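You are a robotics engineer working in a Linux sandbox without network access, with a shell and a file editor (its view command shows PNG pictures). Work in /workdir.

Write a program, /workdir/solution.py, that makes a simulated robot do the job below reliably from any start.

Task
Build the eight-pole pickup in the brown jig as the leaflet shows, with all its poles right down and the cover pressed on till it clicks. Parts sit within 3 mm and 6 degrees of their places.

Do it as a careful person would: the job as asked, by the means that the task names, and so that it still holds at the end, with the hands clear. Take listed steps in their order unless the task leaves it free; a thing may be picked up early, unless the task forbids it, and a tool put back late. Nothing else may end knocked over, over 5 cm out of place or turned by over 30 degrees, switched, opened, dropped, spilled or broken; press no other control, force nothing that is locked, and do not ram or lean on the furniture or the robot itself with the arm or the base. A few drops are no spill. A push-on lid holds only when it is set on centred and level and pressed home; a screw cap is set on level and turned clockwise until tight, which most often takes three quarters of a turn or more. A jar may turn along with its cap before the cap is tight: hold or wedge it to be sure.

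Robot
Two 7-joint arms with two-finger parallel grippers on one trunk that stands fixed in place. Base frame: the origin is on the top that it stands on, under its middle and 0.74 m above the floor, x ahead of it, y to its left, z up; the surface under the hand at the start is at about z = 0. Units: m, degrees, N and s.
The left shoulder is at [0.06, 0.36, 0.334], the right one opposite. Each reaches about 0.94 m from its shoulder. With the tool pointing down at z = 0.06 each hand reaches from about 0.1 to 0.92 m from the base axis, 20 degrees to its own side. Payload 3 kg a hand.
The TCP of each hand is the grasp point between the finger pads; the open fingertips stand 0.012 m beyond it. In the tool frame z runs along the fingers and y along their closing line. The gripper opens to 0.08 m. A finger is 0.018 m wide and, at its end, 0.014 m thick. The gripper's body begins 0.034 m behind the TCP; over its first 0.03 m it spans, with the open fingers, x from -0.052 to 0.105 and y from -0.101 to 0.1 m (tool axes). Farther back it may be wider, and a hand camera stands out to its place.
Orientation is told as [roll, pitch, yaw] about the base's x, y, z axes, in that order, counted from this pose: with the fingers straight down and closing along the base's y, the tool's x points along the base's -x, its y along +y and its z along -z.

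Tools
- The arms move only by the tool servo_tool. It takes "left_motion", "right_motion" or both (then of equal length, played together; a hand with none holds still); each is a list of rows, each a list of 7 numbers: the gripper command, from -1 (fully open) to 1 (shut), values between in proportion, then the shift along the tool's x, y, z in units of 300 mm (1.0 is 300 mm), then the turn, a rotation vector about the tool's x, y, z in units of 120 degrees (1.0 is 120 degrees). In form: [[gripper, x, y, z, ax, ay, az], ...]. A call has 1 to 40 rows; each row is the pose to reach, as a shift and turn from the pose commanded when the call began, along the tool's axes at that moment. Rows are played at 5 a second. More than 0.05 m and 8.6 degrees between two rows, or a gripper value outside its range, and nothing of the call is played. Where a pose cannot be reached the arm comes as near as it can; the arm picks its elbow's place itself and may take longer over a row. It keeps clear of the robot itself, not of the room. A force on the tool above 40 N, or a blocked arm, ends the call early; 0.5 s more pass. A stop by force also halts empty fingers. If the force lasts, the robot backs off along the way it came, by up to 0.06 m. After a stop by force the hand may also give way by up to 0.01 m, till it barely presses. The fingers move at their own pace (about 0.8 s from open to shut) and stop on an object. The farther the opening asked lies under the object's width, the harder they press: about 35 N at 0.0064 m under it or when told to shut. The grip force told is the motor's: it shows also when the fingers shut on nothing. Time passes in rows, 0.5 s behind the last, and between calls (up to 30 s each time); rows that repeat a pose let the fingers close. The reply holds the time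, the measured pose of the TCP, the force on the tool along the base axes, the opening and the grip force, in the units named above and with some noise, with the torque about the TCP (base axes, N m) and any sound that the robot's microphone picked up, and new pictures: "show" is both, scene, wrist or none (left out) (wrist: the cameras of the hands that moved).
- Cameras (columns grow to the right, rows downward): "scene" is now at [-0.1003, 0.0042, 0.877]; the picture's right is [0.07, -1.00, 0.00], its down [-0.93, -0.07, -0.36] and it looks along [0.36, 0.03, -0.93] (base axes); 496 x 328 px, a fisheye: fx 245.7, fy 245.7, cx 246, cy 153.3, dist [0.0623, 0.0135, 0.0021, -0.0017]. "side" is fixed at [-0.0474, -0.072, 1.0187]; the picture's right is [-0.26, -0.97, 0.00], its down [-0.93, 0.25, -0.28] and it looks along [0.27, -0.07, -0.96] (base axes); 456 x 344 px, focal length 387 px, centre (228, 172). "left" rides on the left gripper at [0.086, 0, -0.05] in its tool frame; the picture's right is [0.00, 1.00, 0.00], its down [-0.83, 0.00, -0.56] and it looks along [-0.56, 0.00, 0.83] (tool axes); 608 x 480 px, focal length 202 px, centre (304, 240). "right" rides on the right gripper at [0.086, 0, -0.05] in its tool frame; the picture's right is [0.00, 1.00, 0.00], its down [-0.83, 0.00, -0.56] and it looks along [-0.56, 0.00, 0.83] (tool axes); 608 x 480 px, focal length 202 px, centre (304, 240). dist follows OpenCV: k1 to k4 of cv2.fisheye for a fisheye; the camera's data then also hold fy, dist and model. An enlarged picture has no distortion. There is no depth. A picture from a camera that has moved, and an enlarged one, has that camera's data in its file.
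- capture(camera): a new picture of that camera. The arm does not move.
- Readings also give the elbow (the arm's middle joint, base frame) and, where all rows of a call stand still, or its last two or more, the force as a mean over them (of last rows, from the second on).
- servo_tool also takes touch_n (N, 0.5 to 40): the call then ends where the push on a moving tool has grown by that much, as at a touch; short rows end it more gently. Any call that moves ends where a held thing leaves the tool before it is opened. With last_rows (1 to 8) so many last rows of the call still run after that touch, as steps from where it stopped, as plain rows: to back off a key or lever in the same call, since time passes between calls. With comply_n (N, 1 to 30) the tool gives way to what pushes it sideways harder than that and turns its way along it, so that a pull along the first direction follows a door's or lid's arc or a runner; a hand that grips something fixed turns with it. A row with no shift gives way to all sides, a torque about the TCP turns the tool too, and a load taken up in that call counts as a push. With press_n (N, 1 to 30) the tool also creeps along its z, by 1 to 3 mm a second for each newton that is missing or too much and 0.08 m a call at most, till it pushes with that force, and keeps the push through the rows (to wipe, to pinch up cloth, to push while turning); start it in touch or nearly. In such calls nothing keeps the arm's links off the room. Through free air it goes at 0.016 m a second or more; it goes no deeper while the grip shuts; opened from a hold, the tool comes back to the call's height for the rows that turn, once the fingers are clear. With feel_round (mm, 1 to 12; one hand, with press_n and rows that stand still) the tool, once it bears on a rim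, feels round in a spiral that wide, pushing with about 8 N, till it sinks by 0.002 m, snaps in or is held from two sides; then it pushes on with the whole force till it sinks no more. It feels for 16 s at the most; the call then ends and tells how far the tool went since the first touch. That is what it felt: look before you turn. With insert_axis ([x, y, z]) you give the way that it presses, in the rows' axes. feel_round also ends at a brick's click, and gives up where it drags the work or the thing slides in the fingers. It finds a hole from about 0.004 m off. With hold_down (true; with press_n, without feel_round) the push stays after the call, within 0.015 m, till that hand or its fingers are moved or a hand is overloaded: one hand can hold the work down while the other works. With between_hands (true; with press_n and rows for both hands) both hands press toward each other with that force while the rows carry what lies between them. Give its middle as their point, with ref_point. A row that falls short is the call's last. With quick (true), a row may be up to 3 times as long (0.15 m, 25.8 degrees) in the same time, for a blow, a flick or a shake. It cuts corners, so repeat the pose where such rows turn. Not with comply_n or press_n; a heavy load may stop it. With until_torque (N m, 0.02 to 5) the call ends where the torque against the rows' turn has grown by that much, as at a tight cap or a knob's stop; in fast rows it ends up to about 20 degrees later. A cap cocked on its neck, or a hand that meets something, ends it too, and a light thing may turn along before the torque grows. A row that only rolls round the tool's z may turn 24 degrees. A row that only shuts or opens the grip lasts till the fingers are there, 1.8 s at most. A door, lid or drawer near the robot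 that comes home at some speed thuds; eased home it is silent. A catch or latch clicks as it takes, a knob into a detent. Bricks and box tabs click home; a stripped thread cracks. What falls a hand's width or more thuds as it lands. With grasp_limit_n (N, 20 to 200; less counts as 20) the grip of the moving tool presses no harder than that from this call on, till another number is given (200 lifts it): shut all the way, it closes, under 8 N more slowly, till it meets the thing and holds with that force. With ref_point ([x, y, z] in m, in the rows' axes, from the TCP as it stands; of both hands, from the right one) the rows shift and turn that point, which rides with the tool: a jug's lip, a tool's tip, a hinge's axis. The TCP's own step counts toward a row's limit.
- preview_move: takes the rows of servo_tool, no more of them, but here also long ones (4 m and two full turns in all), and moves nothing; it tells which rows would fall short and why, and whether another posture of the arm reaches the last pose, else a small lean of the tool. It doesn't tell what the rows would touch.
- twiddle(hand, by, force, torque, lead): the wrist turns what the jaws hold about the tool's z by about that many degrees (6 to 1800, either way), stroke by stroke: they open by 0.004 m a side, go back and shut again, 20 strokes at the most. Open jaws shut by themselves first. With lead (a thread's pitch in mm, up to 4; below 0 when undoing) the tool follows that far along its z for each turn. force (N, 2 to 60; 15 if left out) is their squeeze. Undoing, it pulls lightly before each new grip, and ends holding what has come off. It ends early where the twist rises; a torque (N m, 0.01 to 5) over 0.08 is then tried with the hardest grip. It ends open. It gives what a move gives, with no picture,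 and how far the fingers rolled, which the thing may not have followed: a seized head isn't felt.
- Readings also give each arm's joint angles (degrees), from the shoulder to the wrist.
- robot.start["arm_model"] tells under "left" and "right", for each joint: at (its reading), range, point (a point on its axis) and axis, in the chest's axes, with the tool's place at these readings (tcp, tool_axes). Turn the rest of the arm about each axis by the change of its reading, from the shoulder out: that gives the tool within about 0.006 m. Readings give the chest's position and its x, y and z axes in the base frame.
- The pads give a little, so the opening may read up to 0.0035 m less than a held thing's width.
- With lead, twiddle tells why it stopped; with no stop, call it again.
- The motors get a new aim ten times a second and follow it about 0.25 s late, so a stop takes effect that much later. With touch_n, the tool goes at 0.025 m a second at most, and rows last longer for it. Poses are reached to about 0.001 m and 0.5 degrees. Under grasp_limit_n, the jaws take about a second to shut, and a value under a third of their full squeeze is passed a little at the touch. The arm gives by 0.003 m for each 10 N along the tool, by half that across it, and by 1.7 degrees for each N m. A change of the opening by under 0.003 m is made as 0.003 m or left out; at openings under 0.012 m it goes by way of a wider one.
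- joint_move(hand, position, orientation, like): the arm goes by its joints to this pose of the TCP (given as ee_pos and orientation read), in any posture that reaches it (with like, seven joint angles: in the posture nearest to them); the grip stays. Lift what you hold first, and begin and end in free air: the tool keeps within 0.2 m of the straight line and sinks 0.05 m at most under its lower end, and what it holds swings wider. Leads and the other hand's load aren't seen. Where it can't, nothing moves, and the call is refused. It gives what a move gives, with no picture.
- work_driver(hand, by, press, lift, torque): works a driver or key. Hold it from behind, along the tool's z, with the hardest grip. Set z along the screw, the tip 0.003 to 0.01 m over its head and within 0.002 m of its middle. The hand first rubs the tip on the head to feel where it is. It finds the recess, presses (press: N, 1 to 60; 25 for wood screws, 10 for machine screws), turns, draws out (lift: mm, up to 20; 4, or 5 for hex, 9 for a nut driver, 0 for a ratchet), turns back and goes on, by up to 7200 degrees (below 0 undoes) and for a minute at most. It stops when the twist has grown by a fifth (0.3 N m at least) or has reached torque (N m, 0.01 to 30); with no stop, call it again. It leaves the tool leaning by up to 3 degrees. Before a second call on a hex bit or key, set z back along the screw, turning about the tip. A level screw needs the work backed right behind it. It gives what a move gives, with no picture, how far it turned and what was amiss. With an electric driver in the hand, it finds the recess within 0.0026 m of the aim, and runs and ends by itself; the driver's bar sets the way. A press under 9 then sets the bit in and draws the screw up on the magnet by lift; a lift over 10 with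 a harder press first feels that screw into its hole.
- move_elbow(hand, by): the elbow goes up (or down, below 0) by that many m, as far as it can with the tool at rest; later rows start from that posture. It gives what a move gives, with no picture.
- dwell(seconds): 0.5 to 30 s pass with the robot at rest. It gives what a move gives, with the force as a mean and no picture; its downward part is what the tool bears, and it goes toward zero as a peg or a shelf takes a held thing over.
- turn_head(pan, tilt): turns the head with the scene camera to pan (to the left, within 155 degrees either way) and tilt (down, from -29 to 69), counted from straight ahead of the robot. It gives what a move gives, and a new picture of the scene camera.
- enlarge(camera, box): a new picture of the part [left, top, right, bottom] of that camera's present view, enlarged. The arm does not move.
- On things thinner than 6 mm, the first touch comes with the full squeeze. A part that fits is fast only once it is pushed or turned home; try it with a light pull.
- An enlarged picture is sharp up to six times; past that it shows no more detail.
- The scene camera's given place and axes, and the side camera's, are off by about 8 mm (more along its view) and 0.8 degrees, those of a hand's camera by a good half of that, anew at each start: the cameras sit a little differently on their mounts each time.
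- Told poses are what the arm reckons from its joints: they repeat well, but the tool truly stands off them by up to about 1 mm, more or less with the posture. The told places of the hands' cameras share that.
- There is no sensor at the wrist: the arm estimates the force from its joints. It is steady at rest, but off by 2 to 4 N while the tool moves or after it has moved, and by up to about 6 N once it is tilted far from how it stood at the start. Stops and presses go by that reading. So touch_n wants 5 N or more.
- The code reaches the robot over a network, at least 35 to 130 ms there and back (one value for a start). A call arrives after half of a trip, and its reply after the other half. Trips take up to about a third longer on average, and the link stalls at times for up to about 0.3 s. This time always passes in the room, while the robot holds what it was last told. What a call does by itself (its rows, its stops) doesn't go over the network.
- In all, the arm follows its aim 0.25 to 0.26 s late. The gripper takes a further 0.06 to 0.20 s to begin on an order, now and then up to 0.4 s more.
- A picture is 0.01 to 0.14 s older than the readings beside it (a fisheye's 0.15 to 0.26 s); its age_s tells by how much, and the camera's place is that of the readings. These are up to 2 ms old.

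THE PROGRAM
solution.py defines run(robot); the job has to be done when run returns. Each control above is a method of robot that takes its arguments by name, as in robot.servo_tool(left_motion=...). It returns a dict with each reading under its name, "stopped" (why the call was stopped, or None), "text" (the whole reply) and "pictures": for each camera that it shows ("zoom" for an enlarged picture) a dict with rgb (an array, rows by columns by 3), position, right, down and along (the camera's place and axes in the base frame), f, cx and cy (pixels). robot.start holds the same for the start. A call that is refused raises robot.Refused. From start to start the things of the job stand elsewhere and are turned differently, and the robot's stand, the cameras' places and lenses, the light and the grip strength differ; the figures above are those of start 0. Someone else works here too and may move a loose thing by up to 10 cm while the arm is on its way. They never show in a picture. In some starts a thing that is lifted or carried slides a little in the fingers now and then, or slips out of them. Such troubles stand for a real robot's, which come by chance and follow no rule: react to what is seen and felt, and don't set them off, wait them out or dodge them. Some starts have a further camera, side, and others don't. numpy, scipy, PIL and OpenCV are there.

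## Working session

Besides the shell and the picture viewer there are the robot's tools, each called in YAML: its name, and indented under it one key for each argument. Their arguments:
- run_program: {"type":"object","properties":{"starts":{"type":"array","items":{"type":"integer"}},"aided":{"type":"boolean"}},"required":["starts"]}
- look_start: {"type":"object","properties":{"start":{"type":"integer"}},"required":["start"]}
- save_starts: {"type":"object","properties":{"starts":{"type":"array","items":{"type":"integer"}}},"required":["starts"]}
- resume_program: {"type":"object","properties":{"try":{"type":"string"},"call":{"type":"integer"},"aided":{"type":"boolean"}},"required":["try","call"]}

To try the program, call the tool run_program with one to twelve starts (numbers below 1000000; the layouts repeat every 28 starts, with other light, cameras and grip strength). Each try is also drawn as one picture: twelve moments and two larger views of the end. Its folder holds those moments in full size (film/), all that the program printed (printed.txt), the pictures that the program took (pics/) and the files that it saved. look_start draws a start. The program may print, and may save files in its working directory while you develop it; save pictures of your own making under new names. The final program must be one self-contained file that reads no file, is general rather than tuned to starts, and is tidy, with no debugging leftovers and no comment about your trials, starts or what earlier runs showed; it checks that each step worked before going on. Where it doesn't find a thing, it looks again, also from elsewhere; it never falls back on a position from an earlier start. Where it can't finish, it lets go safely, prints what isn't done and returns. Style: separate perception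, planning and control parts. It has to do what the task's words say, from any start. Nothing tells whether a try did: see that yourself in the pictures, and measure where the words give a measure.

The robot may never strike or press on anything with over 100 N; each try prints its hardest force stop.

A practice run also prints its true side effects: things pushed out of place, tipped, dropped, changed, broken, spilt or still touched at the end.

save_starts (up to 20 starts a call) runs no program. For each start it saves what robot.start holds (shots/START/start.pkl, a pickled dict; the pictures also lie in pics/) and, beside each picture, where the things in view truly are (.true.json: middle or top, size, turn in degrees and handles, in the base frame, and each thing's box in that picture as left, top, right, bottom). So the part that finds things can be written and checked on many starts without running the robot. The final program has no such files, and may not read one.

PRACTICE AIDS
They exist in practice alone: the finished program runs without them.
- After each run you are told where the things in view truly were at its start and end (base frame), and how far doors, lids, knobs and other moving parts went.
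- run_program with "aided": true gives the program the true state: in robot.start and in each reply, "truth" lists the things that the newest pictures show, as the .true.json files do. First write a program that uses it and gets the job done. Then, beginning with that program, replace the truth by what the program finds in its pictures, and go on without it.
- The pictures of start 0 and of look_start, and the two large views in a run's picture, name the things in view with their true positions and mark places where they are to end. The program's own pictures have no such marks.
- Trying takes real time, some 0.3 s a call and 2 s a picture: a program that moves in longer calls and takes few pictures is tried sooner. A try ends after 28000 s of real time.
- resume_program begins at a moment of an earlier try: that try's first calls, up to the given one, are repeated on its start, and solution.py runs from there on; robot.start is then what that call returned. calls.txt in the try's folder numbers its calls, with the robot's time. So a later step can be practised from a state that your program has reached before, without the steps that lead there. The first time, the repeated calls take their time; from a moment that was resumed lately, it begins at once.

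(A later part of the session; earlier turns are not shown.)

```bash
cd /workdir; cat src/80_task.py; cat dev.py
```

```text
# =============================================================================
# The task
# =============================================================================

LOOKOUTS = {"right": ((380, -560, HIGH_UP, 0, 26), (300, -380, HIGH_UP, 0, 18)),
            "left": ((370, -220, HIGH_UP, 0, 26), (250, -40, HIGH_UP, 0, 12))}
LOOKOUT_SHIFTS = ((0, 0, 0, 0, 0), (-40, 55, 0, 0, 0), (-30, -30, 0, 0, 0))
SURVEYED = [(x, y, 0) for x in (50, 520) for y in (-700, 60)]
MOST_SETBACKS = 30


class Job:
    """Puts the parts in one by one, in the leaflet's order."""

    def __init__(self, robot):
        self.bench = Bench()
        self.arms = {hand: Arm(robot, hand) for hand in HANDS}
        self.planner = Planner(self.bench, self.arms)
        self.pilot = Pilot(self.arms, self.planner.reach, self.bench)
        self.grip, self.surveys = None, 0

    def build(self):
        """Works till all is done or nothing more helps."""
        must_look, setbacks, moves = True, 0, 0
        while self.left_to_do() and setbacks < MOST_SETBACKS and moves < 200:
            shape, moves = self.left_to_do()[0], moves + 1
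            try:
                if must_look or not any(thing.shape is shape for thing in self.bench.loose):
                    self.survey()
                must_look = False
                self.advance(shape)
            except Setback as setback:
                print(f"Setback: {setback}.")
                must_look, setbacks = must_look or isinstance(setback, Lost), setbacks + 1

    def left_to_do(self):
        built = [thing.shape for thing in self.bench.built]
        return [shape for shape, count in PARTS for _ in range(count - built.count(shape))]

    def survey(self):
        """Looks over the whole bench with both hands, each time from other places."""
        shift, self.surveys = LOOKOUT_SHIFTS[self.surveys % len(LOOKOUT_SHIFTS)], self.surveys + 1
        close, wide = [], []
        for hand, stations in LOOKOUTS.items():
            arm = self.pilot.engage(hand)
            self.pilot.rise(arm)
            for station in stations:
                if self.pilot.hop(arm, tool_pose(*np.add(station, shift))) and (arm.calibrated or arm.calibrate()):
                    wide.append(arm.overview())
                    close.append(arm.mosaic(SURVEYED))
        if not close or not self.bench.read_survey(close, wide):
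            raise Lost("the jig does not show")

    def advance(self, shape):
        """Makes one move towards getting a part of this kind into its seat."""
        move = self.planner.next_move(shape)
        if move is None:
            for reach in self.planner.reach.values():
                reach.refused.clear()
            raise Lost(f"no {shape.name} is found where it can be taken")
        arm = self.pilot.engage(move.hand)
        self.planner.hand = move.hand
        if not all(self.pilot.can_reach(arm, stance.tool, stance.posture) for stance in (move.start, move.end)):
            return None
        self.approach(arm, move)
        if move.drags:
            return self.drag(arm, move)
        try:
            self.take(arm, move)
            self.carry(arm, move)
            if move.seat:
                self.insert(arm, move)
            else:
                self.set_down(arm, move.goal, move.end.opening)
        except Setback:
            self.empty_hand(arm, move)
            raise

    # ------------------------------------------------------------------------- looking closely

    def look_at(self, arm, thing, shift=4.0, turn=3.0, focus=None, view=None, hidden_by=()):
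        """Finds a thing again near its last place; False if it is in view and not there."""
        view = view or arm.look_at(bounds_of(thing, shift + 3))
        screens = [*self.bench.screens(thing), *hidden_by]
        looks = Thing(self.bench.looks_of(thing), thing.pose)
        if share_seen(looks, view, screens) < 0.15:
            return True
        fit = sighting(looks, view, screens, shift, turn, focus)
        if fit.support > 0.3:
            self.bench.move(thing, fit.pose)
        return fit.support > 0.3

    def look_at_seat(self, arm, seat, part):
        """Finds the jig and then what the part goes onto; gives the close view of both."""
        mouth = seat.pose[:3, 3] + HANDLING[seat.shape].mouth * UP
        if not self.look_at(arm, self.bench.jig, focus=mouth, hidden_by=[part.hull]):
            raise Lost("the jig is not where it was")
        view = arm.look_at(np.vstack([bounds_of(part), bounds_of(Thing(seat.shape, seat.pose), 10.0)]))
        mouth = seat.pose[:3, 3] + HANDLING[seat.shape].mouth * UP
        if seat.mate is not self.bench.jig:
            self.look_at(arm, seat.mate, 2.0, 1.5, mouth, view, [part.hull])
        return view

    # ------------------------------------------------------------------------- taking and setting down

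    def approach(self, arm, move):
        """Hovers over the part and fits the grasp to what shows from there."""
        thing, start = move.thing, move.start
        self.planner.tried.append(start.tool)
        arm.asked_opening = start.opening
        self.pilot.travel(arm, start.tool, start.posture)
        thing.pose = start.tool @ inverse(move.hold)
        for other in [thing, *self.bench.near_hand(start.tool, start.opening, thing)]:
            if not self.look_at(arm, other):
                self.bench.doubted.append(other)
                raise Lost(f"the {other.shape.name} is not where it was")
        start.tool = thing.pose @ move.hold
        if Room(self.bench, [thing]).spare(start.tool, start.opening, rise=25.0) < -0.6:
            raise Setback(f"there is less room round the {thing.shape.name} than it seemed")

    def take(self, arm, move):
        thing, tool = move.thing, move.start.tool
        arm.align(hovering(tool, thing.hull.high[2] + 4), 0.7)
        if arm.lower(tool, 8.0) > 1.5:
            raise Lost(f"the fingers meet something beside the {thing.shape.name}")
        arm.set_opening(0.0, rest=5)
        if abs(arm.opening - thing.shape.size[1] + 1) > 2.5:
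            raise Lost(f"the fingers do not shut on the {thing.shape.name}")
        self.bench.loose.remove(thing)
        centred = arm.pose @ inverse(move.hold)
        thing.pose = raised(centred, thing.pose[2, 3] - centred[2, 3])
        self.grip = Grip(thing, arm.pose, arm.look_at(bounds_of(thing)), self.bench.screens(thing))

    def check_grip(self, arm):
        if abs(arm.opening - self.grip.thing.shape.size[1] + 1) > 3.5:
            name, self.grip = self.grip.thing.shape.name, None
            raise Lost(f"the {name} has slipped out of the fingers")

    def carry(self, arm, move):
        self.pilot.lift(arm, self.grip.load)
        self.check_grip(arm)
        self.pilot.travel(arm, move.goal @ inverse(self.grip.pose), move.end.posture, self.grip.load)
        self.check_grip(arm)
        self.grip.thing.pose = arm.pose @ self.grip.pose

    def set_down(self, arm, goal, opening):
        thing = self.grip.thing
        self.grip.follow_slide(arm.pose, arm.look_at(bounds_of(thing, 10.0)), self.bench.screens(thing))
        arm.lower(raised(goal @ inverse(self.grip.pose), -2.0))
        self.check_grip(arm)
        self.let_go(arm, opening)
        thing.pose = flattened(goal, 0.0)
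        self.bench.loose.append(thing)

    def let_go(self, arm, opening):
        released = [Thing(self.grip.thing.shape, arm.pose @ self.grip.pose)] if self.grip else []
        self.grip = None
        arm.set_opening(opening, rest=4)
        self.pilot.lift(arm, over=released)

    def empty_hand(self, arm, move):
        """After a setback: a part that is still held goes back to where it came from."""
        if self.grip:
            self.check_grip(arm)
            self.pilot.lift(arm, self.grip.load)
            goal = move.start.tool @ inverse(move.hold)
            tool = goal @ inverse(self.grip.pose)
            self.pilot.travel(arm, tool, move.start.posture, self.grip.load)
            self.grip.thing.pose = arm.pose @ self.grip.pose
            self.set_down(arm, goal, move.start.opening)
        else:
            self.let_go(arm, move.start.opening)

    def drag(self, arm, move):
        """Draws a part along the bench under the fingertips."""
        thing, goal = move.thing, move.goal
        arm.lower(raised(move.start.tool, -3.0))
        arm.press(8.0, [raised(move.end.tool, arm.aim[2, 3] - move.end.tool[2, 3])])
        self.pilot.lift(arm)
        distance, angle = gap_between(thing.pose, goal)
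        start = thing.pose
        for share in (0.8, 0.25):
            thing.pose = blend(start, goal, share)
            if self.look_at(arm, thing, 5 + 0.3 * distance, 5 + 0.3 * angle):
                return
        raise Lost(f"the {thing.shape.name} has not followed the fingers")

    # ------------------------------------------------------------------------- building

    def insert(self, arm, move):
        """Sets the held part into its seat, lets go and checks that it sits right down."""
        seat, grip, handling = move.seat, self.grip, HANDLING[move.seat.shape]
        thing, turn = grip.thing, motion(rz=yaw_of(inverse(seat.pose) @ move.goal))
        for _ in range(3):
            view = self.look_at_seat(arm, seat, thing)
            if not grip.follow_slide(arm.pose, view, self.bench.screens(thing)):
                raise Setback(f"the {thing.shape.name} does not show in the fingers")
            tool = seat.pose @ turn @ inverse(grip.pose)
            lift, opening = lowest_release(Room(self.bench), thing.shape, tool)
            if lift is None:
                raise Setback(f"the {thing.shape.name} is held so that it cannot be set in")
            arm.align(raised(tool, handling.mouth + 2.5), 0.3, thing.shape.size[0] / 2)
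            entered = self.enter(arm, thing.shape, tool, lift)
            self.check_grip(arm)
            if entered:
                break
            self.pilot.lift(arm, grip.load)
            self.check_grip(arm)
            thing.pose = arm.pose @ grip.pose
        else:
            raise Setback(f"the {thing.shape.name} does not go in")
        clicked = thing.shape is not COVER or self.press_home(arm)
        self.let_go(arm, opening)
        for attempt in range(4):
            thing.pose = seat.pose @ turn
            if self.sits(arm, seat, thing) and clicked:
                thing.mate = seat.mate
                return self.bench.built.append(thing)
            if attempt < 3:
                arm, clicked = self.settle(seat, 2.0 + attempt)
        raise Lost(f"the {thing.shape.name} does not sit right")

    def settle(self, seat, radius):
        """Presses on a part that lies high and works it round in a small circle; True at a click."""
        part = Thing(seat.shape, seat.pose)
        presses = self.planner.presses(part, Room(self.bench))
        if not presses:
            raise Lost(f"the {seat.shape.name} cannot be pressed down")
        _, hand, _, stance = presses[0]
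        arm = self.pilot.engage(hand)
        arm.asked_opening = stance.opening
        self.pilot.travel(arm, stance.tool, stance.posture, over=[Thing(seat.shape, raised(seat.pose, 8))])
        arm.lower(raised(stance.tool, -2.0))
        circle = [shifted(arm.aim, (*point, 0)) for point in radius * ring(1.0, pieces=12)]
        arm.press(6.0, [*circle, circle[0], arm.aim])
        clicked = seat.shape is not COVER or self.press_home(arm)
        self.pilot.lift(arm, over=[Thing(seat.shape, raised(seat.pose, 4))])
        arm.set_opening(seat.shape.size[1] + 15, rest=4)
        return arm, clicked

    def enter(self, arm, shape, tool, lift):
        """Lowers the part into its seat, feeling round for it if it comes down on the rim."""
        low_enough = lift + min(2.8 if shape is COVER else 1.5, (HANDLING[shape].mouth - lift) / 2 + 0.4)
        arm.lower(raised(tool, lift if shape is POLE else lift - 4))
        if arm.pose[2, 3] - tool[2, 3] > low_enough:
            arm.press(10.0, feel_round=3)
        return arm.pose[2, 3] - tool[2, 3] <= low_enough

    @staticmethod
    def press_home(arm):
        """Presses harder and harder until the click is heard."""
        for force in (20.0, 26.0, 30.0):
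            arm.press(force)
            if arm.reply.get("heard") == "snap":
                return True
        return False

    def sits(self, arm, seat, thing):
        turn = inverse(seat.pose) @ thing.pose
        view = self.look_at_seat(arm, seat, thing)
        thing.pose = seat.pose @ turn
        pose = seated_pose(thing, view, self.bench.screens(thing))
        if pose is not None:
            thing.pose = pose
        return pose is not None

    def finish(self):
        """Takes the hands clear and tells what is left undone."""
        for arm in self.arms.values():
            self.pilot.rise(arm)
        left = self.left_to_do()
        print("Not put in: " + ", ".join(shape.name for shape in left) if left else "The pickup is built.")


def run(robot):
    job = Job(robot)
    job.build()
    job.finish()


# ---- development logging
import pickle, time, traceback, sys
np.set_printoptions(suppress=True,precision=2,linewidth=220)
LOG=[]; TXT=[]; CALLS=[0]
def say(*a): TXT.append(f'[{CALLS[0]}] '+' '.join(map(str,a)))
def desc(T): return f"({T[0,3]:.2f},{T[1,3]:.2f},{T[2,3]:.2f}) yaw {yaw_of(T):.2f} tilt {motion_of(inverse(flattened(T))@T)[3:5]}"
def wrap(obj,name,after):
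    f=getattr(obj,name)
    def g(*a,**k):
        r=f(*a,**k); after(r,*a,**k); return r
    setattr(obj,name,g)
def _follow(r,a,path,stride=40,opening=None,rest=1,**o):
    e=a.pose[:3,3]-path[-1][:3,3]; o.pop('insert_axis',0)
    ex={k:v for k,v in a.reply.items() if k not in ('stopped','text','clock','pictures','chest position','chest axes','head pan, tilt','truth') and not k.startswith(('left_','right_')) and 'joints allow' not in k and 'stopped' not in k}
    say(f"   {a.hand[0]} follow t={a.reply['clock']:.0f} {station_of(a.pose).round(1)} err {e} F {a.force.round(1)} w {a.opening:.1f} {o or ''} {'' if r else 'NO'} {(a.reply['stopped'] or '')[:110]} {ex or ''}")
wrap(Arm,'follow',_follow)
wrap(Arm,'raise_elbow',lambda r,a: say('   elbow',a.joints.round()))
wrap(Arm,'jump',lambda r,a,like,g=None: say(f"   {a.hand[0]} jump t={a.reply['clock']:.0f} {station_of(a.pose).round()} {r} q {a.joints.round()} dq {np.abs(a.joints-like).max():.0f} w {a.opening:.1f} {(a.reply['stopped'] or '')[:110]}"))
wrap(Arm,'shortfall',lambda r,a,p: r and say('   SHORT',len(p),station_of(p[-1]).round(),r[:200]))
wrap(Arm,'calibrate',lambda r,a: say('cal',a.hand,r,motion_of(a.mount@inverse(CAMERA_MOUNT))))
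wrap(Pilot,'travel',lambda r,p,a,g,post,*x,**k: say('   arrived q',a.joints.round(),'planned',post.round(),'clear',p.reach[a.hand].clearance(a.joints)[0].round()))
wrap(Planner,'next_move',lambda m,p,s: say('MOVE',s.name,m and (m.hand,m.thing.shape.name,'drag' if m.drags else 'seat' if m.seat else 'relay',round(float(m.cost),1),str(station_of(m.start.tool).round()),m.start.opening,str(station_of(m.end.tool).round()))))
def _survey(r,b,close,wide):
    say('SURVEY',r,r and desc(b.jig.pose),[(t.shape.name,*t.place.round().tolist(),round(t.support,2)) for t in b.loose+b.fixtures+b.leaflets])
    LOG.append(dict(tag='survey',call=CALLS[0],close=[pack(v) for v in close],wide=[pack(v) for v in wide],jig=r and b.jig.pose,built=[(t.shape.name,t.pose) for t in b.built],loose=[(t.shape.name,t.pose) for t in b.loose]))
wrap(Bench,'read_survey',_survey)
def pack(v): return dict(png=cv2.imencode('.jpg',v.rgb,[1,97])[1],f=v.focal,c=v.centre,pose=v.pose,opening=v.opening,screens=[s.corners for s in v.screens])
_locate=locate
def locate(shape,guess,views,span,leeway=None,screens=()):
    f=_locate(shape,guess,views,span,leeway,screens); who=sys._getframe(1).f_code.co_name
    if who in ('sighting','fit','seated_fit'):
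        say(f'  {who} {shape.name} sup {f.support:.2f} n {f.count} moved {motion_of(inverse(guess)@f.pose)} f {views[0].focal:.0f}')
        LOG.append(dict(tag=who,call=CALLS[0],shape=shape.name,obj=None if shape in (JIG,BASEPLATE,MAGNET,COIL,POLE,COVER,RACK,*BOXES) else (shape.points,shape.tangents),guess=guess,views=[pack(v) for v in views],span=span,leeway=leeway,screens=[s.corners for s in screens],fit=f.pose,support=f.support))
    return f
wrap(Job,'sits',lambda r,j,a,s,t: say('SITS',t.shape.name,r,'rel',motion_of(inverse(s.pose)@t.pose)[:3]))
wrap(Job,'enter',lambda r,j,a,s,tool,lift: say('ENTER',s.name,r,'lift',lift,'off',a.pose[:3,3]-tool[:3,3]))
_print=print
def print(*a): say('!!',*a); _print(f'[{CALLS[0]}]',*a)
_run=run
MOST_SETBACKS=5
def run(robot):
    t0=time.time()
    for n in ('servo_tool','joint_move','capture','enlarge','preview_move','dwell','move_elbow'):
        wrap(robot,n,lambda r,*a,**k: (CALLS.__setitem__(0,CALLS[0]+1), r.get('heard') and say('HEARD',r['heard'])))
    try: _run(robot)
    except Exception: print(traceback.format_exc()[-900:])
    finally:
        _print('real',round(time.time()-t0),'calls',CALLS[0]); open('trace.txt','w').write('\n'.join(TXT)+'\n'); pickle.dump(LOG,open('log.pkl','wb'))
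```

```bash
cd /workdir; diff /tmp/src_before_strays/40_survey.py src/40_survey.py | head -150; cat ds.py t_st.py x3.py t_sv3.py; diff /tmp/src_before_strays/10_geometry.py src/10_geometry.py
```

```text
6a7,8
> HIGHEST_HEAP = 64.0
> HEADINGS = 12
20a23,27
>     def has_fallen(self):
>         """Whether it rests otherwise than on its foot on the bench."""
>         return tilt_of(self.pose) > 2.5 or self.pose[2, 3] > 2
> 
>     @property
82,85c89,92
<     def covered(self, solids, margin=0.0):
<         """Which cells lie under these solids."""
<         mask = np.zeros(self.cells, np.uint8)
<         for solid in solids:
---
>     def relief(self, solids):
>         """The height of the tallest of these solids over each cell."""
>         heights = np.zeros(self.cells, np.float32)
>         for solid in sorted(solids, key=lambda solid: solid.high[2]):
87,119c94,95
<             cv2.fillConvexPoly(mask, cv2.convexHull(cells), 1)
<         return cv2.distanceTransform(1 - mask, cv2.DIST_L2, 3) <= margin / self.step
< 
<     def likely_poses(self, shape, rest, count, taken=()):
<         """Where the edges that the shape shows from above, resting so, match best."""
<         eye = np.array([1.0, 1.0, 5000.0])
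<         local, tangents = shape.edges_seen_from(transform(inverse(rest), eye))
<         points, tangents = transform(rest, local), tangents @ rest[:3, :3].T
<         seen = (np.abs(tangents[:, 2]) < 0.5) & (points[:, 2] > 0.3 * points[:, 2].max())
<         for solid in shape.solids_at(rest):
<             seen &= ~solid.hides(points, eye, -0.15)
<         levels = 2 * np.round(points[:, 2] / 2)
<         levels = [(z, seen & (levels == z)) for z in np.unique(levels) if (seen & (levels == z)).sum() > seen.sum() / 5]
<         places, doubled = points[:, 0] + 1j * points[:, 1], -(tangents[:, 0] + 1j * tangents[:, 1]) ** 2
<         radius = np.abs(places).max()
<         size = [fft.next_fast_len(int(n + radius / self.step) + 2) for n in self.cells]
<         spectra = [fft.fft2(ndimage.gaussian_filter(self.field(z), 0.8), size) for z, _ in levels]
<         best, best_yaw = np.full(self.cells, -np.inf), np.zeros(self.cells)
<         for yaw in np.linspace(0, np.pi, int(np.pi * radius / 2 / self.step) if radius > 6 else 1, endpoint=False):
<             product = 0
<             for spectrum, (_, chosen) in zip(spectra, levels):
<                 cells, stencil = places[chosen] * np.exp(1j * yaw) / self.step, np.zeros(size, np.complex64)
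<                 np.add.at(stencil, (cells.real.round().astype(int), cells.imag.round().astype(int)),
<                           doubled[chosen] * np.exp(2j * yaw))
<                 product = product + spectrum * fft.fft2(stencil).conj()
<             score = fft.ifft2(product).real[:self.cells[0], :self.cells[1]]
<             best_yaw[score > best] = np.degrees(yaw)
<             best = np.maximum(best, score)
<         best[self.covered(taken, 3.0)] = -np.inf
<         peaks = np.argwhere((best == ndimage.maximum_filter(best, int(9 / self.step))) & (best > 0))
<         peaks = sorted(map(tuple, peaks), key=lambda peak: -best[peak])[:count]
<         return [motion(*(self.low + self.step * np.array(peak)), rz=best_yaw[peak]) @ rest for peak in peaks]
< 
---
>             cv2.fillConvexPoly(heights, cv2.convexHull(cells), float(solid.high[2]))
>         return heights
121,122c97,147
< def is_lying(pose):
<     return tilt_of(pose) > 60
---
>     def edge_volume(self, levels, relief, border):
>         """How well an edge of each heading fits at these levels, where they are over the relief."""
>         volume = np.zeros((HEADINGS, len(levels), *np.add(self.cells, 2 * border)), np.int16)
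>         headings = np.exp(-2j * np.pi * np.arange(HEADINGS) / HEADINGS)[:, None, None]
>         for k, z in enumerate(self.step * levels):
>             field = ndimage.gaussian_filter(self.field(z), 0.8) * (z > relief + 2)
>             volume[:, k, border:-border, border:-border] = 150 * (field * headings).real
>         return volume
> 
>     def likely_poses(self, shape, rests, rise, count, solids):
>         """Where the shape's edges match best: resting in one of these ways, at any yaw and up to so high."""
>         stencils = [stencil for rest in rests for stencil in stencils_of(shape, rest, self.step, 60 if rise else 160)]
>         cells, relief = np.vstack([stencil[1] for stencil in stencils]), self.relief(solids)
>         bottom, top = cells[:, 2].min(), min(cells[:, 2].max() + int(rise / self.step), int(HIGHEST_HEAP / self.step))
>         border = np.abs(cells[:, :2]).max()
>         volume = self.edge_volume(np.arange(bottom, top + 1), relief, border)
>         best, choice = np.zeros(self.cells), np.zeros((2, *self.cells), int)
>         for index, (pose, cells, headings) in enumerate(stencils):
>             lifts = np.arange(min(top - cells[:, 2].max(), int(rise / self.step)) + 1)
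>             score = np.zeros((len(lifts), *self.cells), np.int16)
>             for (x, y, z), heading in zip(cells + (border, border, -bottom), headings) if len(lifts) else ():
>                 score += volume[heading, z:z + len(lifts), x:x + self.cells[0], y:y + self.cells[1]]
>             score *= relief < Thing(shape, pose).place[2] + self.step * lifts[:, None, None]
>             better = score.max(axis=0, initial=0) / len(cells) > best
>             if better.any():
>                 best[better] = score[:, better].max(axis=0) / len(cells)
>                 choice[0, better], choice[1, better] = index, score[:, better].argmax(axis=0)
>         return [shifted(stencils[choice[0][peak]][0], self.step * np.r_[peak, choice[1][peak]] + (*self.low, 0))
>                 for peak in peaks_of(best, int(9 / self.step), count)]
> 
> 
> def peaks_of(scores, size, count):
>     peaks = np.argwhere((scores == ndimage.maximum_filter(scores, size)) & (scores > 0))
>     return sorted(map(tuple, peaks), key=lambda peak: -scores[peak])[:count]
> 
> 
> def stencils_of(shape, rest, step, most):
>     """For each yaw: the shape's pose, the cells of the edges that it shows from above, and their headings."""
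>     eye = np.array([1.0, 1.0, 5000.0])
>     local, tangents = shape.edges_seen_from(transform(inverse(rest), eye))
>     points, tangents = transform(rest, local), tangents @ rest[:3, :3].T
>     seen = (np.abs(tangents[:, 2]) < 0.9) & ((local[:, 2] > 0.3 * local[:, 2].max()) | (shape is FALLEN_POLE))
>     for solid in shape.solids_at(rest):
>         seen &= ~solid.hides(points, eye, -0.15)
>     chosen = np.flatnonzero(seen)[np.linspace(0, seen.sum() - 1, min(seen.sum(), most)).astype(int)]
>     points, headings = points[chosen], np.degrees(np.arctan2(tangents[chosen, 1], tangents[chosen, 0]))
>     radius, sweep = np.hypot(*points[:, :2].T).max(), 360 if shape is FALLEN_POLE else 180
>     for yaw in np.linspace(0, sweep, int(np.radians(sweep) * radius / 2 / step) if radius > 6 else 1, endpoint=False):
>         turn = motion(rz=yaw)
>         yield (turn @ rest, (transform(turn, points) / step).round().astype(int),
>                ((headings + yaw + 90) * HEADINGS / 180).round().astype(int) % HEADINGS)
131,149c156,226
< def find(top, shape, things, obstacles=(), most=1, rest=np.eye(4), least=0.4, doubted=()):
<     """Up to so many things of this shape, apart from those that are known; at doubted places they count for less."""
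<     taken, found = [*(thing.hull for thing in things), *obstacles], []
<     screens = [thing.hull for thing in things]
<     turn = 0.0 if shape is POLE and not is_lying(rest) else 3.0
<     for guess in top.likely_poses(shape, rest, 3 + 4 * most if shape.size[1] < 15 else 2 + most, taken):
<         near = [solid for solid in screens if solid.distance(guess[:3, 3]) < 50 + shape.size[0] / 2]
<         span = on_table(guess, 1.5 * top.step, turn / 2, 0)
<         fit = locate(shape, guess, top.views, span, on_table(guess, 2, turn), near)
<         thing = Thing(shape, raised(fit.pose, guess[2, 3] - fit.pose[2, 3]))
<         doubts = sum(other.shape is shape and np.linalg.norm(other.place - thing.place) < 6 for other in doubted)
<         thing.support = fit.support * min(1.0, fit.count / len(shape.points)) * 0.8 ** doubts
<         found.append(thing)
<     chosen = []
<     for thing in sorted(found, key=lambda thing: -thing.support):
<         apart = all(thing.hull.separation(other.hull) > -3 for other in [*things, *chosen])
<         if apart and thing.support >= least and len(chosen) < most:
<             chosen.append(thing)
<     return chosen
---
> def near(things, pose, shape):
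>     """The hulls of those things that may hide a shape at this pose."""
>     hulls = (thing.hull for thing in things)
>     return [hull for hull in hulls if hull.distance(pose[:3, 3]) < 50 + shape.size[0] / 2]
> 
> 
> def find_upright(top, shape, count, things=(), obstacles=()):
>     """The likeliest things of this shape that stand on the bench."""
>     turn = 0.0 if shape is POLE else 3.0
>     for guess in top.likely_poses(shape, [np.eye(4)], 0, count, [*(thing.hull for thing in things), *obstacles]):
>         fit = locate(shape, guess, top.views, on_table(guess, 1.5 * top.step, turn / 2, 0), on_table(guess, 2, turn),
>                      near(things, guess, shape))
>         yield Thing(shape, flattened(fit.pose, 0.0), fit.support * min(1.0, fit.count / len(shape.points)))
> 
> 
> def find_fallen(top, shape, count, things, obstacles):
>     """The likeliest parts of this shape that lie or lean on other things."""
>     looks, swings = FALLEN_POLE if shape is POLE else shape, np.degrees(2.5 * top.step / shape.size[:2])
import glob,json
from show import *
KEY=dict(brass=BASEPLATE,flat=MAGNET,wound=COIL,steel=POLE,cream=COVER)
def scenes():
    """(name, survey entry, truth list) of surveys after drops"""
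    out=[]
    for d in sorted(glob.glob('runs/021_start*')):
        E=[e for e in load(d) if e['tag']=='survey' and 'truth' in e]
        for k,e in enumerate(E[-2:]):
            T=[]
            for t in e['truth']:
                s=KEY.get(t['name'].split()[0])
                if s: T.append(dict(shape=s,c=np.array(t['centre'])*1e3,yaw=t['yaw'],tilt=t.get('tilt',0),foot=t.get('foot_top_z',[0])[0]*1e3))
            out.append((d[10+4:]+'ab'[k],e,T))
    return out
def bench_of(e):
    b=Bench(); b.jig=Thing(JIG,e['jig']); b.built=[Thing(SH[n],p) for n,p in e['built']]
    for t in b.built:
        if t.shape is POLE: t.mate=min((c for c in b.built if c.shape is COIL),key=lambda c:abs(transform(inverse(c.pose),t.place)[1]))
        else: t.mate=b.jig if t.shape is BASEPLATE else b.built[0]
    return b
if __name__=='__main__':
    for n,e,T in scenes():
        b=bench_of(e)
        if n[-1]=='b': print(n,len(b.built),' '.join(f"{t['shape'].name[:3]}({t['c'][0]:.0f},{t['c'][1]:.0f},{t['c'][2]:.0f})t{t['tilt']}" for t in T if (t['tilt']>2 or t['c'][2]>t['shape'].size[2]/2+2) and all(np.linalg.norm(x.place-t['c'])>4 for x in b.built)))
def cached(sel=None):
    for c in pickle.load(open('drops.pkl','rb')):
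        if sel and not any(s in c['n'] for s in sel): continue
        b=bench_of(c['e']); b.move(b.jig,c['jig']); V=[unpack(p) for p in c['e']['close']]
        for v,p in zip(V,c['poses']): v.pose=p
        b.fixtures=[Thing((RACK,*BOXES)[k],p) for k,p in c['fix']]; b.leaflets=[Thing(LEAFLET,p) for p in c['leaf']]; b.guitar=[Solid(x) for x in c['guitar']]
        yield c['n'],b,V,[{**t,'shape':SH[t['shape']]} for t in c['T']]
from ds import *
import time,sys
def prep(b,T): b.loose=[Thing(t['shape'],motion(*t['c'][:2],0,rz=t['yaw'])) for t in T if t['tilt']<2 and abs(t['c'][2]-t['shape'].size[2]/2)<1.5]
def rep(F,L,k=2):
    line=[];hit=set()
    for f in sorted(F,key=lambda f:-f.support):
        ds=[np.linalg.norm(t['c']-f.place) for t in L]; good=bool(ds) and min(ds)<7
        if good and np.argmin(ds) not in hit: hit.add(np.argmin(ds)); t=L[np.argmin(ds)]; line.append(f"{f.support:.2f}/{min(ds):.0f}/t{tilt_of(f.pose)-min(t['tilt'],180-t['tilt']):.0f}")
        elif not good and sum('x' in l for l in line)<k: line.append(f"{f.support:.2f}x{f.place.round().astype(int).tolist()}".replace(' ',''))
    return ' '.join(line)+(' MISS '+str([t['c'] for i,t in enumerate(L) if i not in hit]) if len(hit)<len(L) else '')
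if __name__=='__main__':
  mode=sys.argv[1]
  for n,b,V,T in cached(sys.argv[2:]):
    prep(b,T); obs=[*b.guitar,*(l.hull for l in b.leaflets)]; t0=time.time()
    odd=[t for t in T if all(np.linalg.norm(x.place-t['c'])>4 for x in b.built+b.loose)]
    if mode=='ly':
        print(n,rep(list(find_lying_poles(TopView(V,*b.area(260),1.0),8,b.things,obs)),[t for t in odd if t['shape'] is POLE and 60<t['tilt']<120]),f'{time.time()-t0:.0f}s',flush=True)
    else:
        for s in (COVER,BASEPLATE,COIL,MAGNET,POLE):
            L=[t for t in odd if t['shape'] is s and not(s is POLE and 60<t['tilt']<120)]
            if L and (mode=='pole')==(s is POLE):
                t0=time.time(); print(n,s.name,rep(list(find_fallen(TopView(V,*b.area(260),{POLE:1.5,MAGNET:2.0}.get(s,3.0)),s,10,b.things,obs)),L),f'{time.time()-t0:.0f}s',flush=True)

# ---- practice data: parts let fall on the way
def run(robot):
    t0=time.time(); rng=np.random.default_rng(int(abs(robot.start['left_joint angles'][0]*1000+robot.start['pictures']['scene']['f']*100)))
    for n in ('servo_tool','joint_move','capture','enlarge','preview_move','dwell','move_elbow'):
        wrap(robot,n,lambda r,*a,**k: CALLS.__setitem__(0,CALLS[0]+1))
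    TR={}
    def note(r,*a,**k):
        for t in r.get('truth') or []:
            if 'size' in t: TR[t['name'],tuple(t['centre'])]=t
    wrap(robot,'capture',note)
    job=Job(robot); b=job.bench
    def survey():
        TR.clear(); job.survey(); LOG[-1]['truth']=list(TR.values())
    def drop(shape,lo):
        for th in sorted([t for t in b.loose if t.shape is shape],key=lambda t:rng.random())[:3]:
            room=Room(b,[th]); m=job.planner.transfer(th,raised(flattened(b.jig.pose),45),room,7)
            if m: break
        else: return
        arm=job.pilot.engage(m.hand); job.planner.hand=m.hand
        try:
            job.approach(arm,m); job.take(arm,m); job.pilot.lift(arm,job.grip.load)
            a=station_of(arm.aim); e=a.copy(); e[:2]=b.jig.pose[:2,3]+rng.uniform(-1,1,2)*(12,28); e[3]+=rng.uniform(-30,30)
            poses=arm.steps([tool_pose(*e)],30); k=int(len(poses)*rng.uniform(lo,1.0)); poses+=poses[-1:]*3
            rows=arm.rows(poses)
            for r in rows[max(k-1,0):]: r[0]=1-2*(shape.size[1]+12)/80
            arm.asked_opening=shape.size[1]+12; arm.reply=robot.servo_tool(**{arm.hand+'_motion':rows}); arm.aim=arm.pose; job.grip=None
            arm.follow([raised(arm.aim,25)])
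        except Setback as s: print('skip',s); job.grip=None; arm.set_opening(40.,rest=4); arm.follow([raised(arm.aim,50)])
    def visit(truth):
        for t in truth:
            c=np.array(t['centre'])*1e3
            if t['name'].split()[0] in ('steel','brass','flat','wound','cream') and (t.get('tilt',0)>3 or t.get('foot_top_z',[0])[0]>0.005) and all(np.linalg.norm(x.place-c)>4 for x in b.built):
                arm=job.pilot.engage('left'); y=t['yaw']+90*rng.integers(0,2)
                tool=min((tool_pose(c[0],c[1],max(68,c[2]+45),y+k) for k in (0,180)),key=lambda p:job.planner.reach['left'].best(p)[0]); s,post=job.planner.reach['left'].best(tool)
                if s<4:
                    try:
                        arm.asked_opening=25. if 'pole' in t['name'] else 60.; job.pilot.travel(arm,tool,post); r=t['size'][0]*500+14
                        LOG.append(dict(tag='visit',call=CALLS[0],truth=t,views=[pack(arm.look_at(Solid.box((-r,r),(-r,r),(-10,10)).corners+c))]))
                    except Setback as s: print('skip',s)
    try:
        survey(); stage=int(rng.choice([0,1,2,3,3,4,4,5,7])); print('stage',stage)
        for _ in range(stage+6):
            if len(b.built)>=stage: break
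            try: job.advance(job.left_to_do()[0])
            except Setback as s: print('skip',s); survey()
        big=job.left_to_do()[0] if stage<4 else COVER
        for shape in ([big]+[POLE]*4 if stage<4 else [POLE]*5): drop(shape,0.45)
        survey(); visit(LOG[-1]['truth'])
        for shape in ([COIL,MAGNET,COVER] if stage<2 else [COVER]): drop(shape,0.3)
        survey()
    except Exception: print(traceback.format_exc()[-900:])
    finally:
        _print('real',round(time.time()-t0),'calls',CALLS[0]); open('trace.txt','w').write('\n'.join(TXT)+'\n'); pickle.dump(LOG,open('log.pkl','wb'))
# replay logged surveys
import sys,time,lay,glob,re
from show import *
KEY=dict(baseplate='brass',magnet='flat',coil='wound',pole='steel',cover='cream')
for d in sys.argv[1:]:
    d,*idx=d.split(':'); E=[e for e in load(d) if e['tag']=='survey']; e=E[int(idx[0]) if idx else 0]; T=lay.things(int(d.split('start')[1])%28)
    b=Bench(); t0=time.time()
    if e['built']: b.jig=Thing(JIG,e['jig']); b.built=[Thing(SH[n],p) for n,p in e['built']]
    b.read_survey([unpack(p) for p in e['close']],[unpack(p) for p in e['wide']])
    err=lambda th:min([np.linalg.norm(np.array(t['centre'][:2])*1e3-th.place[:2]) for t in T if KEY[th.shape.name] in t['name']])
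    print(d,' '.join(f"{t.shape.name[:3]}{'L' if is_lying(t.pose) else ''}{t.support:.2f}/{err(t):.0f}" for t in b.loose),'| miss',[s.name for s,_ in PARTS if b.missing(s)],[f'{t.shape.name}{t.support:.2f}' for t in b.fixtures],f'{time.time()-t0:.0f}s',flush=True)
12c12
< from scipy import fft, ndimage
---
> from scipy import ndimage
72c72
< def tool_pose(x, y, z, yaw=0.0, pitch=0.0):
---
> def tool_pose(x, y, z, yaw=0.0, pitch=0.0, roll=0.0):
74c74
<     return motion(x, y, z, rz=yaw) @ frame(POINTING_DOWN, (0, 0, 0)) @ motion(ry=pitch)
---
>     return motion(x, y, z, rz=yaw) @ motion(ry=pitch) @ motion(rx=roll) @ frame(POINTING_DOWN, (0, 0, 0))
78,79c78,80
<     """The five numbers that tool_pose() turns into this pose."""
<     return np.r_[tool[:3, 3], np.degrees([np.arctan2(-tool[0, 1], tool[1, 1]), np.arctan2(tool[2, 0], -tool[2, 2])])]
---
>     """The six numbers that tool_pose() turns into this pose."""
>     x, y, z = (tool[:3, :3] @ POINTING_DOWN).T
>     return np.r_[tool[:3, 3], np.degrees(np.arctan2((x[1], -x[2], y[2]), (x[0], np.hypot(*x[:2]), z[2])))]
225a227,231
> 
>     def resting(self, rx=0.0, ry=0.0):
>         """The pose in which it touches the bench when tilted so, with its middle over the origin."""
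>         pose = motion(ry=ry) @ motion(rx=rx) @ motion(z=-self.size[2] / 2)
>         return raised(pose, -self.hull.placed(pose).low[2])
```

```bash
cd /workdir; cat t_pl.py; cat show.py sv.py tr.sh; ls; ls runs
```

```text
import pickle,sys,time,lay,os
from lib import *
np.set_printoptions(suppress=True,precision=0,linewidth=200)
SH={s.name:s for s,_ in PARTS}; KEY=dict(brass=BASEPLATE,flat=MAGNET,wound=COIL,steel=POLE,cream=COVER)
def bench(k):
    sh={2:2,14:2,3:3,21:3}.get(k,1); own=os.path.exists(f'runs/011_start{k}/bench.pkl')
    d=pickle.load(open(f'runs/011_start{k if own else sh}/bench.pkl','rb')); b=Bench()
    b.jig=Thing(JIG,d['jig']); b.loose=[Thing(SH[n],p) for n,p in d['loose']]
    b.fixtures=[Thing([s for s in (RACK,*BOXES) if (s.size==z).all()][0],p) for z,p in d['fixtures']]
    b.leaflets=[Thing(LEAFLET,p) for p in d['leaflets']]; b.guitar=[Solid(c) for c in d['guitar']]
    if not own:
        T=lay.things(k); b.loose=[Thing(KEY[t['name'].split()[0]],motion(t['centre'][0]*1e3,t['centre'][1]*1e3,0,rz=t['yaw'])) for t in T if t['name'].split()[0] in KEY]
        for t in T:
            if t['name']=='pickup leaflet':
                p=motion(t['centre'][0]*1e3,t['centre'][1]*1e3,0,rz=t['yaw']+90); min(b.leaflets,key=lambda l:gap_between(l.pose,p)[0]).pose=p
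    return b
class FakeArm:
    def __init__(s,st,h): s.linkage=Linkage(st,h); s.pose=tool_pose(300,-100 if h=='left' else -500,330); s.joints=s.linkage.postures(s.pose)[0]
def show(m): return f"{m.hand[0].upper()}{'~' if m.drags else '' if m.seat else '>'}{m.thing.shape.name[:2]}{m.cost:.0f}"+(f"p{station_of(m.start.tool)[4]:.0f}" if abs(station_of(m.start.tool)[4])>11 else '')
def sim(k,verbose=False):
    st=pickle.load(open(f'shots/{k}/start.pkl','rb')); b=bench(k); A={h:FakeArm(st,h) for h in HANDS}; P=Planner(b,A); out=[]; t0=time.time()
    for h,a in A.items(): a.joints=P.reach[h].best(a.pose)[1]
    for shape,n in PARTS:
        for it in range(n+6):
            if not any(t.shape is shape for t in b.loose): break
            t1=time.time(); m=P.next_move(shape)
            if m is None: out.append('FAIL '+shape.name+str([t.place[:2] for t in b.loose if t.shape is shape])); return print(k,*out,flush=True)
            out.append(show(m)+(f'({time.time()-t1:.0f}s)' if time.time()-t1>4 else ''))
            if verbose: print(out[-1],station_of(m.start.tool),m.start.opening,m.start.posture,station_of(m.end.tool),m.end.posture)
            m.thing.pose=raised(m.goal,-HANDLING[m.thing.shape].drop) if m.seat else flattened(m.goal,0); P.hand=m.hand; A[m.hand].pose=m.end.tool; A[m.hand].joints=m.end.posture
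            if m.seat: b.loose.remove(m.thing); b.built.append(m.thing)
    print(k,*out,f'{time.time()-t0:.0f}s',flush=True)
if __name__=='__main__':
    for k in sys.argv[1:]: sim(int(k),len(sys.argv)==2)
# show.py run_dir call[:index] ...   overlays of logged fits
import sys,pickle,off
from lib import *
np.set_printoptions(suppress=True,precision=2,linewidth=200)
SH={s.name:s for s in (JIG,BASEPLATE,MAGNET,COIL,POLE,COVER,RACK,BOXES[0])}
def unpack(p):
    v=View(dict(rgb=cv2.imdecode(p['png'],1),f=p['f'],cx=p['c'][0]+.5,cy=p['c'][1]+.5),p['pose'],[Solid(c) for c in p['screens']],p['opening']); return v
def shape_of(e):
    if not e.get('obj'): return SH[e['shape']]
    s=Shape(e['shape'],SH[e['shape']].size); s.points,s.tangents=e['obj']; return s
def load(d): return pickle.load(open(d+'/log.pkl','rb'))
def overlay(v,items,text=''):
    im=v.rgb[:,:,::-1].copy()
    for shape,pose,screens,col in items:
        for u in Outline(v,shape,pose,screens).pixels: cv2.circle(im,(int(u[0]*16),int(u[1]*16)),12,col,-1,cv2.LINE_AA,4)
    cv2.putText(im,text,(4,16),0,.5,(0,255,255),1); return im
if __name__=='__main__':
    ims=[]
    for a in sys.argv[1:]:
        if '/' in a: L=load(a); continue
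        plain=a.endswith('p'); a=a.rstrip('p'); c,*i=a.split(':'); E=[e for e in L if e['call']==int(c) and e['tag']!='survey']
        if i: E=[E[int(i[0])]]
        v=unpack(E[0]['views'][0])
        ims.append(overlay(v,[] if plain else [(shape_of(e),e['fit'],[Solid(c) for c in e['screens']],col) for e,col in zip(E,[(0,255,0),(255,0,255),(255,255,0),(0,0,255)]*9)],f'{c} '+' '.join(f"{e['shape']} {e['support']:.2f}" for e in E)))
    cv2.imwrite('v/a.png',off.tile(ims,min(3 if len(ims)!=4 else 2,len(ims))))
# sv.py run:survey_index x y half ... crops of survey mosaics round a place
import sys
from show import *
ims=[]
a=sys.argv[1:]
while a:
    d,x,y,h=a[:4]; a=a[4:]; d,i=d.split(':'); e=[e for e in load(d) if e['tag']=='survey'][int(i)]
    for p in e['close']:
        v=unpack(p); P=np.array([[float(x),float(y),10.]]); u=v.project(P)[0]; r=float(h)/v.grain_at(P[0])
        M=np.array([[150/r,0,150-u[0]*150/r],[0,150/r,150-u[1]*150/r]]); ims.append(cv2.warpAffine(v.rgb,M,(300,300),flags=cv2.INTER_CUBIC)[:,:,::-1].copy())
cv2.imwrite('v/a.png',off.tile(ims,4))
#!/bin/bash
# tr.sh dir from to : trace lines between calls
awk -v a=$2 -v b=$3 '{c=substr($1,2)+0; if(c>=a&&c<=b) print}' $1/trace.txt | sed 's/np.float64//g; s/  */ /g' | cut -c1-${4:-210}
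b.py
b2.py
ba.py
c.py
c2.py
dev.py
dims.py
dims2.py
drops.pkl
ds.py
ed.py
explib.py
he_b.pkl
lay.py
lib.py
mk.sh
off.py
pics
pv.pkl
pvf.pkl
runs
shots
show.py
solution.py
src
start0
sv.py
t_c2.py
t_cache.py
t_cal.py
t_cl.py
t_cl2.py
t_cl3.py
t_cl4.py
t_d.py
t_f.py
t_face.py
t_ik.py
t_ly.py
t_pl.py
t_pole.py
t_pv.py
t_pv2.py
t_st.py
t_st2.py
t_sv.py
t_sv2.py
t_sv3.py
t_v.py
t_why.py
tr.sh
v
x1.py
x2.py
x3.py
xutil.py
003_start0
004_start0
005_start0
006_start2
007_start0
007_start4
008_start0
009_start0
010_start0
010_start12
010_start2
010_start3
011_start0
011_start1
011_start10
011_start11
011_start2
011_start3
011_start4
011_start5
011_start6
011_start7
011_start8
011_start9
012_start0
012_start4
013_start0
013_start1
013_start4
013_start6
014_start0
015_start0
016_start0
017_start0
018_start13
018_start14
018_start15
018_start16
018_start17
018_start18
018_start19
018_start20
019_start0
019_start1
020_start14
020_start19
020_start2
020_start21
020_start22
020_start23
020_start24
020_start25
020_start26
020_start3
021_start28
021_start29
021_start34
021_start35
021_start36
021_start37
021_start38
021_start39
021_start44
021_start46
```

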